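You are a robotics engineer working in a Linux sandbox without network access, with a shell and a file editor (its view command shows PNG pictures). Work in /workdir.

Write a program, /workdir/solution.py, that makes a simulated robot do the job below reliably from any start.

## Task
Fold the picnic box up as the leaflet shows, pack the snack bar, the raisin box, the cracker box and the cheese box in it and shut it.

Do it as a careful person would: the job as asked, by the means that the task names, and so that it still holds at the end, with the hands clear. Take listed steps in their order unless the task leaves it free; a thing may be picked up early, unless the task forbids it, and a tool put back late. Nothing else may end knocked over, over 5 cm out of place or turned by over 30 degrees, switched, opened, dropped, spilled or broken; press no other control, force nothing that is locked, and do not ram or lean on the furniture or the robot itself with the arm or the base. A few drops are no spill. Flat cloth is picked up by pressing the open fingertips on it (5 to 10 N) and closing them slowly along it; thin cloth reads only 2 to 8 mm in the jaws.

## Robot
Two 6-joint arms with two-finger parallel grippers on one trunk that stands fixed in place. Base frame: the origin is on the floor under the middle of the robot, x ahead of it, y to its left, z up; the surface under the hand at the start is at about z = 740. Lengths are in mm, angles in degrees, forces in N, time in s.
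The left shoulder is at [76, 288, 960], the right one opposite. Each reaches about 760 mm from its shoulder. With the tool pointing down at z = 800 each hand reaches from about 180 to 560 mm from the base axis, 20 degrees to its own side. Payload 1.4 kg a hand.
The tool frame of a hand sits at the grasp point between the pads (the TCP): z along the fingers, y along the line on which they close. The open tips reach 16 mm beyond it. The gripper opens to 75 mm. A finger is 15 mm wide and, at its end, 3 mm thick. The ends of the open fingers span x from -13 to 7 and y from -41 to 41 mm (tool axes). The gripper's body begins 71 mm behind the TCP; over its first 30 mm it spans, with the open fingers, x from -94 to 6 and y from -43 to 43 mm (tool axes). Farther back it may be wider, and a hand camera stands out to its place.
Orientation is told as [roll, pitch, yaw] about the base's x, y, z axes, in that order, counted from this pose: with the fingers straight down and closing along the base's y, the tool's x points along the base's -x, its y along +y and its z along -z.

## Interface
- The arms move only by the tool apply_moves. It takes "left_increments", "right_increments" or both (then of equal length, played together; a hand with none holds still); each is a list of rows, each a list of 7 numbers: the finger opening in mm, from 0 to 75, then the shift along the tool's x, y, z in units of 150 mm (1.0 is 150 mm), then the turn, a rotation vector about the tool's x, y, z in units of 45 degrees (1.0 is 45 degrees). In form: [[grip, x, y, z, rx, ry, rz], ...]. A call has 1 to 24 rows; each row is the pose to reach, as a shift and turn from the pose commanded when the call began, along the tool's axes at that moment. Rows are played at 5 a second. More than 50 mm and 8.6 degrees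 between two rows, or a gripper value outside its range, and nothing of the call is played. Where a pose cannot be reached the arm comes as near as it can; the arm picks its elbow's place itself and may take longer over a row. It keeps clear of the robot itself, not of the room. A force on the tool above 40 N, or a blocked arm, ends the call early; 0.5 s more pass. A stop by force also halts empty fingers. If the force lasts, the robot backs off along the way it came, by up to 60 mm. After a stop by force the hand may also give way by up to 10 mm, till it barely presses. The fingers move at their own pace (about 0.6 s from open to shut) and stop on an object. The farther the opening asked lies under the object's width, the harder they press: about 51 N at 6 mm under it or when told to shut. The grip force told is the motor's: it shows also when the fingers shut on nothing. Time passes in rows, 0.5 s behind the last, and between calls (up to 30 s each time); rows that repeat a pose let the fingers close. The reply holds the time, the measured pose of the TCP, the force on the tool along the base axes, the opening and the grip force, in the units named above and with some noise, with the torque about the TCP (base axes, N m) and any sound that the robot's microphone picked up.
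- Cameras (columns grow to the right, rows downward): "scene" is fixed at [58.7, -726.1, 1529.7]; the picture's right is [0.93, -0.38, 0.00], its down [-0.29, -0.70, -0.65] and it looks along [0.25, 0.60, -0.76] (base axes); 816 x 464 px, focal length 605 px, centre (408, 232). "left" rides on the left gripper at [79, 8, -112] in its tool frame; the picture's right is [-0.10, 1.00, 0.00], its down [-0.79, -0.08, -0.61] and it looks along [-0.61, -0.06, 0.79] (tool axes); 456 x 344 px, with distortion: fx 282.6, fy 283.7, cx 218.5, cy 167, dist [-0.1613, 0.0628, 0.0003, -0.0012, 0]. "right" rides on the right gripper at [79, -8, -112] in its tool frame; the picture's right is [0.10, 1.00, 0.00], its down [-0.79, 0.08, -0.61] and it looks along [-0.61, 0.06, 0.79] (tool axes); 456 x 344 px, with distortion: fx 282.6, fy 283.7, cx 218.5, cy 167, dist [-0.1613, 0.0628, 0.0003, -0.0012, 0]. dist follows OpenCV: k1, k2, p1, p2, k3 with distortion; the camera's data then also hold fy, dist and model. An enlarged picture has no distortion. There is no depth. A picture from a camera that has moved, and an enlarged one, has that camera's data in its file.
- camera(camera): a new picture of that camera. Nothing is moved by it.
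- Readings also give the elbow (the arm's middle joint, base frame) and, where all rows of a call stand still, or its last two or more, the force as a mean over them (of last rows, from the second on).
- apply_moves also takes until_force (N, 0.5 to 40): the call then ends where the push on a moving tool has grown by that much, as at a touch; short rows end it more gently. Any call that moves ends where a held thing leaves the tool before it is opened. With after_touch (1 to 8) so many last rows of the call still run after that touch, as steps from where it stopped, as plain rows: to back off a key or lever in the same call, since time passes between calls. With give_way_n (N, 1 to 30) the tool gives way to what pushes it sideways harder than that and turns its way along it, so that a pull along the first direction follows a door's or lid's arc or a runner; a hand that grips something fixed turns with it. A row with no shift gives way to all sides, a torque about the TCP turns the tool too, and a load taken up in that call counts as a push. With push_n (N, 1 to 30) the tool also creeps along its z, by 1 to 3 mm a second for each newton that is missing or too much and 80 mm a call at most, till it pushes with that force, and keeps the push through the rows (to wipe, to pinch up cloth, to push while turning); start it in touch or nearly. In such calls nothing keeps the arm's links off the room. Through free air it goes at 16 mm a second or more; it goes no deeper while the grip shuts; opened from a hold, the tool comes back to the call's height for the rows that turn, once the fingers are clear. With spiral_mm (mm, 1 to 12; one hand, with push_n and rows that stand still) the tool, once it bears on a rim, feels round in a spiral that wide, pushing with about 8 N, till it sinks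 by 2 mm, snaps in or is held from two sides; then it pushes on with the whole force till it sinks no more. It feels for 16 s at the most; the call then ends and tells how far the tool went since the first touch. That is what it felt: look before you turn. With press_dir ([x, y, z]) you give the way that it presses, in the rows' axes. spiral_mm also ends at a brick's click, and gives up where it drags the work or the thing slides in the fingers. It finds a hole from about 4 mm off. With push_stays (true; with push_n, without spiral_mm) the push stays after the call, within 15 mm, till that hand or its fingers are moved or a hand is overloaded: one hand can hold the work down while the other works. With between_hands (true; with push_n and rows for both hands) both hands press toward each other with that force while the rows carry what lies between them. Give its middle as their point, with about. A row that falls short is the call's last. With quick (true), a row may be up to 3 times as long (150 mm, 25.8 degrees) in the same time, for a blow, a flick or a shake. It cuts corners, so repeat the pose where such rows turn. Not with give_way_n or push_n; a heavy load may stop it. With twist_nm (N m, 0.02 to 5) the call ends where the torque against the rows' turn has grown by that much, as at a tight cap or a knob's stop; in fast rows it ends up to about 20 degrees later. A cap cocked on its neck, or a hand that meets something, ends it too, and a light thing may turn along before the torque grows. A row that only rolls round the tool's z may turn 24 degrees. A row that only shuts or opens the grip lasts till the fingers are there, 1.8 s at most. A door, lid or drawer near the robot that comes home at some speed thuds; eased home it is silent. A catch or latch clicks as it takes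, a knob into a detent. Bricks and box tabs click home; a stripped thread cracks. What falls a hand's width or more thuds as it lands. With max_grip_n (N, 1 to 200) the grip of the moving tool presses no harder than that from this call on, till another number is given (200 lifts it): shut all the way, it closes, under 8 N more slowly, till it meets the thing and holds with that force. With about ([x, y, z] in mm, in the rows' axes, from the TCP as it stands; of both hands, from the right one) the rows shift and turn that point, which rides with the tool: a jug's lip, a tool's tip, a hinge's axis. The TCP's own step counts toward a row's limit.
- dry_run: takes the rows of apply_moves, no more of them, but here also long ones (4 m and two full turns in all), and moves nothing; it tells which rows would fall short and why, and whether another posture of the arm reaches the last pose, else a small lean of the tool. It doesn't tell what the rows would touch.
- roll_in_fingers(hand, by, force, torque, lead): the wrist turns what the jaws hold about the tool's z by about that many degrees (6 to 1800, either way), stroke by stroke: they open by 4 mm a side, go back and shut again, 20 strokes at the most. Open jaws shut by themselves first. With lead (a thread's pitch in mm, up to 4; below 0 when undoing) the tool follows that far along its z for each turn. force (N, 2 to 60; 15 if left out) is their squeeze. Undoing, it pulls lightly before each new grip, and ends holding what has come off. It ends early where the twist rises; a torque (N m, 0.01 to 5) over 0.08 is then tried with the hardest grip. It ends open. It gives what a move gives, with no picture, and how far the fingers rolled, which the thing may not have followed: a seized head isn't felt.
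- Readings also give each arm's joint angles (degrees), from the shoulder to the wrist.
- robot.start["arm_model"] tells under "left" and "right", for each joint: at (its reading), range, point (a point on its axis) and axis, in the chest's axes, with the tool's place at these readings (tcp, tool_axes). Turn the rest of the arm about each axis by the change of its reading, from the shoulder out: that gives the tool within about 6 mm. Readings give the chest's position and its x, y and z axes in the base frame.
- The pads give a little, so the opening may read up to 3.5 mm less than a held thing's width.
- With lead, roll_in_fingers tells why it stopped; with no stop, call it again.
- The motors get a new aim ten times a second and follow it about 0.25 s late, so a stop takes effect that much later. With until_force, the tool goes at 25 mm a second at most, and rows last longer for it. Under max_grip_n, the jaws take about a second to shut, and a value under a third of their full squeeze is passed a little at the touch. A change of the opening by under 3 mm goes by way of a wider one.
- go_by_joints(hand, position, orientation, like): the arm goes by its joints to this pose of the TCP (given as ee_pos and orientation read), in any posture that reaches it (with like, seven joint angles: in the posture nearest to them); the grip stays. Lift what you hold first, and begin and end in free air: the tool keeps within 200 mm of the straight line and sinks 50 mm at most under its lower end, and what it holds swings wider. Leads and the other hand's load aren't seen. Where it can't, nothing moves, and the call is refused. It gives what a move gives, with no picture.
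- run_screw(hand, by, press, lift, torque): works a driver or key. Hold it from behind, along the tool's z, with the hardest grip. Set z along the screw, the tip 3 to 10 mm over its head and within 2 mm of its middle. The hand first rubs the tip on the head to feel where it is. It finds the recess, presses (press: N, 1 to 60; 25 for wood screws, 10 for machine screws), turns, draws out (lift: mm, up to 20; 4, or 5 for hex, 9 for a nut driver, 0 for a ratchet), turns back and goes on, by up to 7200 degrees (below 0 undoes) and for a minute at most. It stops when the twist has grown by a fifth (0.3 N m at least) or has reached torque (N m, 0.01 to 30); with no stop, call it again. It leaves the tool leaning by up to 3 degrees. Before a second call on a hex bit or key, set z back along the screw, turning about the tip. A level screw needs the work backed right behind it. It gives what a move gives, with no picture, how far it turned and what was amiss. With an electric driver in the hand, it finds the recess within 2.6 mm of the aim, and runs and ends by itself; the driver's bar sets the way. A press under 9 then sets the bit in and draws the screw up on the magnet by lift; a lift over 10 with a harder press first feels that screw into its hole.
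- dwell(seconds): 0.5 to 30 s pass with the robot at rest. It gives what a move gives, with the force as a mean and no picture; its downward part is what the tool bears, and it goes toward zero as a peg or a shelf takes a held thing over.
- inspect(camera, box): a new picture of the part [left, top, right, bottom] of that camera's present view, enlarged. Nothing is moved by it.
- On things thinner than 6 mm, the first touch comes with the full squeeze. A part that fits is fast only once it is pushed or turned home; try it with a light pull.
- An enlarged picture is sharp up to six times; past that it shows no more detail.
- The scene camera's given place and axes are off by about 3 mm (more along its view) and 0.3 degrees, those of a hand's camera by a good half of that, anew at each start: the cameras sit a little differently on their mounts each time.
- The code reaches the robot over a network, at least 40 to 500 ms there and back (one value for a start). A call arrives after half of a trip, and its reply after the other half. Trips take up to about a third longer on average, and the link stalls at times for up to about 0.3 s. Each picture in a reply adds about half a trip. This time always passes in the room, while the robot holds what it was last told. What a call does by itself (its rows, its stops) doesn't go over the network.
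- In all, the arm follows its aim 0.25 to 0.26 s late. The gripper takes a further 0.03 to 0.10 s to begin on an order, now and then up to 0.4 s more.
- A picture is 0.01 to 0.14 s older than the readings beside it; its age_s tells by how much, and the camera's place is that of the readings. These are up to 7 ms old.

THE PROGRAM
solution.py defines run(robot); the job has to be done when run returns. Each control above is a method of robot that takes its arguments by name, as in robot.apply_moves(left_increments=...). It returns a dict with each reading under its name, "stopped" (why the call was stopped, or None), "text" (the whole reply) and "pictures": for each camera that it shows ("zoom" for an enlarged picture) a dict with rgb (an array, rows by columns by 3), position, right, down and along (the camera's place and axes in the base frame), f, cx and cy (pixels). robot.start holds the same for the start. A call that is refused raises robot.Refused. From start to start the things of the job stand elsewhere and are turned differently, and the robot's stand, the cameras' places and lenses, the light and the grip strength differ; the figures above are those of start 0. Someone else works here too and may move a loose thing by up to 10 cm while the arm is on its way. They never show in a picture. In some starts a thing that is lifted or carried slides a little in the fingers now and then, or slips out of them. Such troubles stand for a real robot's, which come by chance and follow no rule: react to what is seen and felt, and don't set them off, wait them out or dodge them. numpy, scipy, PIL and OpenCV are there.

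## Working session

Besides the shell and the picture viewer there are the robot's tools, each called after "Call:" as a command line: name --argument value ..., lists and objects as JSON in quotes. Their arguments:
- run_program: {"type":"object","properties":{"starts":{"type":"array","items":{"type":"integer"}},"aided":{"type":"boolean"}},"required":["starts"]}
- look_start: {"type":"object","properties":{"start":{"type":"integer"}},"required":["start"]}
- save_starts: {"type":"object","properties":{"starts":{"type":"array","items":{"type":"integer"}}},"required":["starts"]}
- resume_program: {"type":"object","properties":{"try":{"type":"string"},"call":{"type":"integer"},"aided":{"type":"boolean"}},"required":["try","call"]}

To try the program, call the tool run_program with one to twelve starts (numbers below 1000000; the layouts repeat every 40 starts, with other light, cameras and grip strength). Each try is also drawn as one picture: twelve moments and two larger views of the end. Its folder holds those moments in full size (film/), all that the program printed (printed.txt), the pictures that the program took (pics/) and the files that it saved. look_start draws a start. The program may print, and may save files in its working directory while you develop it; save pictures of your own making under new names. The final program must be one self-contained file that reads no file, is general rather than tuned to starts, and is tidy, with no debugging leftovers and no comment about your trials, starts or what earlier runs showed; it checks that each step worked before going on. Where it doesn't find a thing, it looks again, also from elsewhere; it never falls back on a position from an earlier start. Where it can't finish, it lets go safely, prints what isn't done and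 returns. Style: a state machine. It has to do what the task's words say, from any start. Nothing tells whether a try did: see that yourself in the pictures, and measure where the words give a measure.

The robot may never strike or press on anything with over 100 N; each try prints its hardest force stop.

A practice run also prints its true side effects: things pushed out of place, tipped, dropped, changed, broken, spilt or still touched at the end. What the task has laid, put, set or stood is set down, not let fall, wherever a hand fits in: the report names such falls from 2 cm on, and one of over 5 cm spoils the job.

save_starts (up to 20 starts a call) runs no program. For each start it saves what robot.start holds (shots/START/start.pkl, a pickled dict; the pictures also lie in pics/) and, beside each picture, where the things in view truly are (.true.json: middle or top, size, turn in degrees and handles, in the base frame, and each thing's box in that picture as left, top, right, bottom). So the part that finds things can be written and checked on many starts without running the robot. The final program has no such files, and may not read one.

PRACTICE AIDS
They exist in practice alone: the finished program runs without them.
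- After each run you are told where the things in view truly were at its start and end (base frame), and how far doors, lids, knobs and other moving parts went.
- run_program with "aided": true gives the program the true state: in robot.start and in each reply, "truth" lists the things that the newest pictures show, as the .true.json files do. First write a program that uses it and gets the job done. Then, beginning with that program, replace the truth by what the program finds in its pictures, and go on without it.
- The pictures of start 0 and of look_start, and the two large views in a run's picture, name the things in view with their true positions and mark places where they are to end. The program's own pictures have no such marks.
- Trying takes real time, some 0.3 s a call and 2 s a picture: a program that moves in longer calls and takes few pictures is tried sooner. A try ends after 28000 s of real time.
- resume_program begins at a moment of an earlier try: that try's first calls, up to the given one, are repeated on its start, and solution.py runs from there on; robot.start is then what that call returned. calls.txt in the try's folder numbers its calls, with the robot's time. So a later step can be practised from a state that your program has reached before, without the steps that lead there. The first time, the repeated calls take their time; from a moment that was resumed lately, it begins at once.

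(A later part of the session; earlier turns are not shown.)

```bash
cd /workdir; sed -n '/== back_wall/,/Trying/p' runs/070_start66/notes.txt | head -16 | cut -c1-170; echo;  sed -n '/== back_wall/,/Trying/p' runs/070_start73/notes.txt | head -14 | cut -c1-170; echo; sed -n '/== left_ears/,/Trying/p' runs/070_start67/notes.txt | head -12 | cut -c1-170; echo; sed -n '/== left_ears/,/Trying/p' runs/070_start63/notes.txt | head -30 | cut -c1-170
```

```text
== back_wall 63 t 92.3
66 slid tip [-12, -190, 3] d [9, 9, 1] a 3 F [3, 8, 19] H 0 | 320 65 -4 
70 measure 315 est 318.0 62.0 -3.7 {} mis 0.0 | 317 64 -3 
73 slid tip [-3, -149, 3] d [7, 7, 1] a 2 F [3, 7, 15] H 1 | 318 61 -4 
77 measure 321 est 316.8 59.1 -4.2 {} mis 0.0 | 316 61 -4 
80 slid tip [-3, -146, 3] d [5, 7, 1] a 2 F [4, 6, 20] H 1 | 317 60 -4 
84 measure 331 est 316.6 58.1 -4.4 {} mis 0.0 | 316 59 -4 
87 slid tip [-2, -146, 3] d [5, 6, 1] a 2 F [2, 4, 19] H 0 | 317 59 -4 
91 measure 326 est 315.9 56.8 -4.2 {} mis 0.0 | 315 58 -4 
94 slid tip [-3, -146, 3] d [4, 4, 0] a 2 F [4, 6, 19] H 0 | 316 58 -4 
98 measure 328 est 314.3 56.0 -3.9 {} mis 0.0 | 314 58 -4 
98 trouble tip [-2, -191, 138] d [1, 2, 1] a 0 F [1, 1, 0] H 0 | 314 58 -4 
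Trying to fold up the back wall: the box does not slide.
== back_wall 107 t 175.0
110 slid tip [-6, -143, 3] d [12, 8, 1] a 3 F [7, 2, 21] H 0 | 314 58 -4 
114 measure 318 est 309.3 55.3 -3.7 {} mis 0.0 | 310 57 -3 

== back_wall 80 t 125.4
83 slid tip [16, -181, 5] d [3, 2, 3] a 1 F [-2, 7, 16] H 0 | 287 57 -9 
87 measure 305 est 282.8 55.5 -8.6 {} mis 0.009 | 286 57 -9 
90 slid tip [-2, -147, 5] d [2, 3, 3] a 1 F [2, 6, 19] H 0 | 286 57 -9 
94 measure 306 est 281.8 55.3 -8.2 {} mis 0.01 | 285 57 -8 
97 slid tip [0, -149, 5] d [4, 2, 3] a 1 F [1, 5, 19] H 0 | 286 56 -9 
101 measure 301 est 280.0 54.1 -7.9 {} mis 0.01 | 283 56 -8 
104 slid tip [-1, -147, 4] d [2, 2, 2] a 1 F [1, 5, 20] H 0 | 284 56 -8 
108 measure 312 est 278.9 53.4 -7.4 {} mis 0.011 | 282 55 -8 
111 slid tip [-1, -148, 5] d [2, 1, 3] a 0 F [2, 4, 18] H 0 | 283 55 -8 
115 measure 308 est 278.3 53.0 -7.5 {} mis 0.011 | 281 54 -8 
115 trouble tip [6, -194, 138] d [1, -3, 1] a 0 F [0, 0, 0] H 1 | 281 54 -8 
Trying to fold up the back wall: the box does not slide.
== back_wall 124 t 209.2

== left_ears 144 t 268.3
148 rim 2.3 tip [-121, 192, 45] d [-1, 0, -1] a 0 F [0, 0, 0] H 12 | 395 6 3 RFE-4 fr84 ba83 RBE-20
150 follow [399.6, 0.9, 2.6] tip [-32, 99, 45] d [-4, -3, 3] a 1 F [-2, 2, 0] H 12 | 395 6 3 LFE107 RFE-4 fr84 LBE-10 ba83
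152 creased tip [-44, 73, 40] d [-6, -2, 0] a 1 F [1, 0, 0] H 12 | 395 6 3 LFE153 RFE-4 fr84 LBE-10 ba83
157 follow [398.8, -1.7, 2.1] tip [31, 104, 46] d [3, -1, 3] a 0 F [-2, 2, 0] H 13 | 397 2 2 LBE96 RFE-4 LFE87 fr84 LW31 ba91
159 creased tip [52, 69, 46] d [7, -1, 6] a 1 F [0, 1, 1] H 13 | 397 2 2 LBE146 RFE-4 fr84 LFE87 LW31 ba78
162 measure 86 est 398.5 -8.5 1.7 {'LFE': 83, 'LBE': 28} mis 0.049 | 397 2 2 RFE-4 fr84 LW31 LFE87 LBE83
162 trouble tip [-36, 184, 137] d [1, 0, -1] a 0 F [-3, 0, -1] H 14 | 397 2 2 RFE-4 fr84 LW31 LFE87 LBE83
Trying to fold in the left ears: an ear does not stay in.
== left_ears 172 t 323.6
176 rim 2.3 tip [-121, 192, 44] d [0, 0, 0] a 0 F [0, 0, 0] H 14 | 393 -1 3 RFE-4 fr83 LFE87 ba78
178 follow [396.7, -6.9, 2.4] tip [-29, 95, 45] d [-3, -5, 3] a 1 F [-2, 1, 0] H 14 | 393 -1 3 LFE112 RFE-4 fr84 LBE83 LW31

== left_ears 129 t 259.2
133 rim 2.4 tip [-122, 192, 46] d [-2, -1, -1] a 0 F [1, 0, -1] H 12 | 404 -1 -3 fr84 LFE-4 ba83 RBE-12
135 follow [400.5, -5.5, -3.1] tip [-32, 97, 44] d [-5, -5, 2] a 1 F [1, 0, 0] H 12 | 404 -1 -3 LFE110 fr84 LBE-20
137 creased tip [-45, 72, 41] d [-6, -3, 0] a 1 F [2, 0, -1] H 11 | 404 -1 -3 LFE156 fr84 LBE-20 ba83
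142 follow [400.1, -11.8, -4.5] tip [53, 139, 47] d [28, 31, 4] a 10 F [4, 17, 5] H 20 | 407 -9 -6 tilt 1 LBE31 LO-4 LT3 fr84 LW76 LFE89
144 creased tip [53, 71, 46] d [8, 1, 6] a 2 F [-2, 2, 1] H 21 | 411 -21 -9 LBE124 LFE89 fr84 LW41 ba90
147 measure 110 est 404.6 -26.4 -9.6 {'LFE': 83, 'LBE': 83} mis 0.044 | 411 -20 -9 fr84 LFE89 LW41 ba90 RBE-12
== right_ears 147 t 304.8
155 measure 219 est 405.2 -0.8 -0.2 {'fr': 72} mis 0.049 | 412 1 0 LW41 LFE89 LBE70
159 rim 2.4 tip [-118, -192, 48] d [1, 0, 0] a 0 F [1, 0, -1] H 10 | 408 -1 0 LFE89 fr83 LBE70 ba87
161 follow [405.7, 1.6, 0.1] tip [-32, -99, 43] d [-4, 3, 1] a 1 F [0, -2, 0] H 10 | 409 -1 1 RFE109 LFE89 fr83 RBE-12 LBE70
163 creased tip [-46, -72, 40] d [-7, 3, -1] a 1 F [2, 0, 0] H 10 | 408 -1 1 RFE156 LFE89 fr83 LBE70 RBE-12 ba87
168 follow [405.5, 1.7, 0.3] tip [29, -97, 46] d [1, 4, 3] a 1 F [-1, -2, -1] H 10 | 409 0 1 RBE108 LFE89 RFE89 fr83 RW11 ba91
170 creased tip [51, -69, 45] d [5, 1, 5] a 1 F [-2, -1, 2] H 11 | 409 0 1 RBE150 LFE89 fr83 ba78 RFE89 RW11
173 measure 77 est 405.3 -1.4 0.7 {'RFE': 83, 'RBE': 83} mis 0.032 | 409 0 1 LFE89 fr83 LBE70 RFE89 RW11 RBE86
== right_side 173 t 362.8
175 measure 147 est 405.5 -3.7 0.8 {} mis 0.01 | 409 0 1 LFE89 fr83 LBE70 ba78
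178 under tip [-21, -226, 27] d [1, -1, -1] a 0 F [0, -1, -2] H 15 | 409 -3 2 RI6 LFE89 fr83 RT6 RO12 LBE70 RFE89 RBE86
178 follow [406.1, -0.6, 1.3] tip [-23, -229, 27] d [1, -1, -1] a 0 F [0, -1, -2] H 15 | 409 -3 2 RI6 LFE89 fr83 RT6 RO12 LBE70 RFE89 RBE86
180 upright tip [-22, -111, 110] d [0, 2, 0] a 0 F [3, -1, -1] H 11 | 410 -2 2 RI6 LFE89 RT7 fr83 RFE89 RO86 RBE89 RW11 LBE70
181 follow [406.9, 0.2, 1.5] tip [-23, -229, 85] d [1, 1, 1] a 0 F [0, 0, 0] H 12 | 410 -2 2 LFE89 fr83 LBE70 RO40 RFE89 RBE86
183 nudged tip [49, -125, 141] d [2, 0, 2] a 0 F [5, 0, 0] H 12 | 410 -2 2 tilt 1 RW20 LFE89 fr84 RBE88 LBE70 RO40
186 measure 94 est 408.1 -5.1 1.2 {'ba': 96, 'RO': 41} mis 0.002 | 410 -2 2 LFE89 fr83 LBE70 RW11 RFE89 RO40
188 follow [407.4, 0.6, 1.9] tip [-20, -123, 104] d [3, -5, -5] a 2 F [0, -3, 0] H 10 | 412 0 3 RI-2 LFE89 fr83 RFE89 RO85 RBE88 RW65 LBE70
189 upright tip [-20, -116, 105] d [2, -4, -4] a 2 F [-2, -2, 0] H 14 | 412 0 3 LFE89 fr87 RFE90 RO89 RBE89 RW75 LBE70
   ! 190 stopped in row 19 (right hand): the held thing left the tool; the commanded pose is now th
   ! 191 stopped in row 1 (right hand): the held thing left the tool; the commanded pose is now the
195 held tip [-23, -97, 53] d [-1, 1, 4] a 2 F [-1, -4, 19] H 14 | 413 3 3 RT9 RFE90 RI99 RO90 LFE89 fr87 RBE90 LBE70
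   ! 196 stopped in row 6 (right hand): the force on the tool passed its limit at 51 N (the reading
196 trouble tip [-23, -88, 52] d [0, 0, 0] a 0 F [-1, -5, 20] H 3 | 413 3 3 RT12 RFE98 RI99 RO91 LFE89 fr87 RBE92 LBE70 RW52
```

```bash
cd /workdir && ls && wc -l src/*.py && ls runs | tail -20
```

```text
mk.py
pics
runs
shots
solution.py
src
start0
tmp
    95 src/base.py
    98 src/dev.py
    26 src/e1.py
     9 src/exp.py
    52 src/exp0.py
    50 src/geo.py
   141 src/hand.py
   249 src/job.py
   120 src/model.py
   187 src/rig.py
   735 src/skills.py
   149 src/snack.py
   233 src/view.py
  2144 total
069_start48
069_start50
069_start51
069_start52
069_start54
069_start55
069_start56
069_start58
070_start60
070_start62
070_start63
070_start65
070_start66
070_start67
070_start68
070_start69
070_start70
070_start71
070_start72
070_start73
```

```bash
cd /workdir && cat src/job.py
```

```text
State = namedtuple("State", "aim folds guesses", defaults=[(), ()])
HINGE = ((0,), (45,), (85,))
ROLLED = ((0, 0, 0), (45, 0, 0), (52, 39, 68), (90, 90, 90))
STATES = {
    "survey": State("find the blank"),
    "clear_table": State("move the snacks out of the way"),
    "back_wall": State("fold up the back wall", ("back", "left back ear", "right back ear"), HINGE),
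    "front_wall": State("fold up the front wall", ("front", "left front ear", "right front ear", "back"), HINGE),
    "left_ears": State("fold in the left ears", ("left front ear", "left back ear", "front")),
    "right_ears": State("fold in the right ears", ("right front ear", "right back ear", "front")),
    "right_side": State("roll over the right side wall", ("right outer", "right top", "right inner", "front"), ROLLED),
    "left_side": State("roll over the left side wall", ("left outer", "left top", "left inner"), ROLLED),
    "pack": State("pack the snacks", ("lid",)),
    "right_wing": State("fold in the lid's right wing", ("lid", "right wing", "tuck")),
    "left_wing": State("fold in the lid's left wing", ("lid", "left wing", "tuck")),
    "tuck_flap": State("fold the tuck flap", ("lid", "tuck")),
    "lower_lid": State("lower the lid", ("lid", "tuck"), HINGE),
    "shut_lid": State("shut the lid", ("lid", "tuck"), HINGE),
}


class Job(Folding):
    """The state machine. Each state is a method that checks its work and returns the name of the next state.

    After a setback the hands let go, the state's folds are looked at anew, and the state goes on from what it finds."""

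    PATIENCE = 5
    setbacks = 0

    def run(self, state="survey"):
        while state != "done":
            try:
                if self.setbacks:
                    self.recover(state)
                state = getattr(self, state)()
                self.setbacks = 0
            except Trouble as trouble:
                self.setbacks += 1
                self.note("trouble")
                print("Trying to %s: %s." % (STATES[state].aim, trouble))
                if self.setbacks > self.PATIENCE:
                    self.give_up(state)
                    return
        print("The box is folded, packed and shut.")

    def back_off(self):
        """Set down what is carried, let go of the card, and get both hands clear of the box."""
        if self.carried:
            self.put_back(self.worker)
        for hand in (self.worker, self.other(self.worker)):
            with suppress(Trouble):
                if self.rim and self.rim.hand is hand:
                    self.leave_rim()
                else:
                    self.set_grip(hand, min(75, self.opening(hand) + 24) if self.holds(hand) else hand.grip, max_grip_n=200)
                    clear = drawn_back(hand.pose(), 45)
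                    self.move({hand: [clear, shifted(clear, 25 * EZ)]}, 12)
        self.travel({hand: self.rest_pose(hand) for hand in self.hands})

    def recover(self, state):
        self.back_off()
        if state != "survey":
            self.locate(*STATES[state].folds, guesses=STATES[state].guesses, views=[self.look(None)])

    def give_up(self, state):
        with suppress(Trouble):
            self.back_off()
        states = list(STATES)
        print("Not done: %s." % "; ".join(STATES[name].aim for name in states[states.index(state):]))

    def survey(self):
        self.box = None
        self.travel({hand: self.rest_pose(hand, 75.0) for hand in self.hands})
        scene = self.look(None)
        self.box = fit_box([scene], search_box([scene], Box(360, 0, 0), 200, 42))[0]
        self.learn_errors()
        return "clear_table"

    def clear_table(self):
        """Move the next snack to the side of the table."""
        self.find_snacks()
        for snack in sorted(self.snacks.values(), key=lambda snack: snack.x):
            if np.abs(snack.balls()[:, 1]).min() < 425 and not snack.parked:
                self.park(snack)
                return "clear_table"
        self.locate()
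        return "back_wall"

    def back_wall(self):
        if self.box.folds["back"] > 76:
            return "front_wall"
        self.worker = hand = self.hands[int(self.box.yaw < 0)]
        helper, s, flat = self.other(hand), hand.side, self.box.folds["back"] < FLAT
        if flat:
            places = ((0, 140, 0), (45, 140, 0), (-30, 140, 10), (100, 135, 0), (-40, 120, 25), (170, 110, 0))
            self.slide((np.clip(self.box.x + 15, 300, 345), -40 * s, 18 * s), places, 18)
            self.pry(hand, 1, (0, 30, 60, 20, 0))
        self.pinch_ear(hand, 1)
        if flat:
            self.twist(hand, 1, ((40, 46, 0), (62, 30, 0)), push=3)
            self.let_go(helper)
        self.travel({helper: self.rest_pose(helper)})
        self.twist(hand, 1, ((84, 5, 13, 362, -47 * s, 17 * s), (96, -6, 13, 370, -50 * s, 16 * s), (120, -25, 0, 395, -62 * s, 20 * s),
                             (135, -32, 0, 410, -70 * s, 22 * s), (148, -38, 0)))
        self.thumb_back_wall(hand, helper)
        self.twist(hand, 1, ((110, -17, 2, 428, -25 * s, 22 * s), (90, -14, 6, 440, 0, 22 * s)))
        self.leave_ear(hand)
        self.box.folds[helper.name + " back ear"] = -15
        self.locate(*STATES["back_wall"].folds)
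        require(self.box.folds["back"] > 76, "it does not stay up")
        return "front_wall"

    def front_wall(self):
        if self.box.folds["front"] > 62:
            return "left_ears"
        self.worker = hand = self.hands[int(self.box.yaw > 0)]
        helper = self.other(hand)
        if self.box.folds["front"] < FLAT:
            self.slide((435, 0, -20 * hand.side), ((0, 140, 0), (-25, 140, 0), (-25, 140, 12), (-40, 140, 20)), 26)
        self.pry(hand, -1, (12, 60, 0, 30, 14))
        self.pinch_ear(hand, -1)
        self.twist(hand, -1, ((40, 36, 0), (90, -4, 0), (115, -17, 0), (130, -22, 0)), push=3)
        self.wait(4)
        self.twist(hand, -1, ((76, -6, 0),))
        self.let_go(helper)
        self.travel({helper: self.rest_pose(helper)})
        self.twist(hand, -1, ((76, -6, 3, *WORKPLACE),))
        self.leave_ear(hand)
        self.locate(*STATES["front_wall"].folds)
        require(self.box.folds["front"] > 62, "it does not stay up")
        return "left_ears"

    def fold_ears(self, hand):
        self.centre()
        self.worker, ears = hand, {end: wall_and_ear(hand, end)[1] for end in (-1, 1)}
        out = [end for end, ear in ears.items() if self.box.folds[ear] < EAR_IN or self.setbacks]
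        for end in out:
            self.fold_ear(hand, end)
        if out:
            self.glance(hand, *ears.values())
            require(all(self.box.folds[ear] == EAR_IN for ear in ears.values()), "an ear does not stay in")

    def left_ears(self):
        self.fold_ears(self.hands[0])
        return "right_ears"

    def right_ears(self):
        self.fold_ears(self.hands[1])
        return "right_side"

    def fold_side(self, hand):
        self.centre()
        self.worker, outer, middle = hand, hand.name + " outer", 104.7 * hand.side
        if self.box.folds[outer] < 20:
            self.fold_ears(hand)
            self.scoop_side(hand)
        if self.box.folds[outer] < 80:
            if self.box.folds[self.other(hand).name + " outer"] < 80:
                self.nudge_back_wall(hand)
            self.glance(hand, outer, "back")
            require(self.box.folds[outer] >= 20, "it does not come off the table")
            require(self.box.folds["back"] > 80, "the back wall leans back too far")
            self.roll_wall(hand)
            middle = self.seat_tabs(hand)
        self.box.folds.update({hand.name + name: 90 for name in (" outer", " top", " inner", " front ear", " back ear")}, back=86)
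        self.press_top(hand, middle)
        self.follow_rim()
        self.rim = self.rim._replace(rest=88)
        self.leave_rim()
        self.locate(outer, "back")
        require(self.box.folds[outer] >= 80, "it springs open")

    def right_side(self):
        self.fold_side(self.hands[1])
        return "left_side"

    def left_side(self):
        self.fold_side(self.hands[0])
        return "pack"

    def pack(self):
        """Set the next snack in the box: the bar along the front wall, the cartons in a row behind it."""
        self.centre()
        self.find_snacks()
        loose = {name: snack for name, snack in self.snacks.items() if not (snack.packed or self.box.contains(snack))}
        first, second = sorted(("cheese box", "cracker box"), key=lambda name: loose[name].x if name in loose else 0)
        for name, u, v, turn, lean in (("snack bar", -27, 0, 90, 8), (first, 24, 0, 0, 40), (second, 24, -52, 0, 40), ("raisin box", 24, 52, 0, 40)):
            if name in loose:
                self.stow(loose[name], u, v * (0.82 if loose[name].size[1] > 40 else 1), turn, lean)
                return "pack"
        self.locate("back", "lid")
        return "right_wing"

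    def close_wing(self, hand):
        self.centre()
        self.worker, wing = hand, hand.name + " wing"
        if self.box.folds[wing] < 60:
            self.fold_wing(hand)
            self.locate(wing, "lid")
            require(self.box.folds[wing] >= 60, "it does not stay in")

    def right_wing(self):
        self.close_wing(self.hands[1])
        return "left_wing"

    def left_wing(self):
        self.close_wing(self.hands[0])
        return "tuck_flap"

    def tuck_flap(self):
        self.centre()
        helper, hand = self.hands
        self.worker = hand
        if self.box.folds["tuck"] < 38:
            self.take_tuck(hand, self.rest_pose(helper))
            self.move({hand: [self.tuck_pose(hand, -a / 25, a, down=5) for a in (*range(10, 91, 10), 95)]})
            self.wait(3)
            self.note("tuck creased")
            self.move({hand: [self.tuck_pose(hand, 0, a, down=3) for a in (80, 65)]})
            self.leave_tuck(hand, 52)
            self.locate("tuck", "lid")
            require(self.box.folds["tuck"] >= 38, "it does not stay folded")
        return "lower_lid"

    def lower_lid(self):
        helper, hand = self.hands
        self.worker = hand
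        if self.box.folds["lid"] < 22:
            self.travel({helper: self.rest_pose(helper)})
            self.crease_lid(hand)
            self.locate("lid", "tuck")
            require(self.box.folds["lid"] >= 22, "it springs back")
        return "shut_lid"

    def shut_lid(self):
        stop, hand = self.hands
        self.worker = hand
        if min(self.box.folds["lid"], self.box.folds["tuck"]) < 80:
            self.back_up(hand, stop)
            self.tuck_in(hand, stop)
            self.locate("lid", "tuck")
            require(min(self.box.folds["lid"], self.box.folds["tuck"]) >= 80, "it does not stay shut")
        return "done"


def run(robot):
    Job(robot).run()
```

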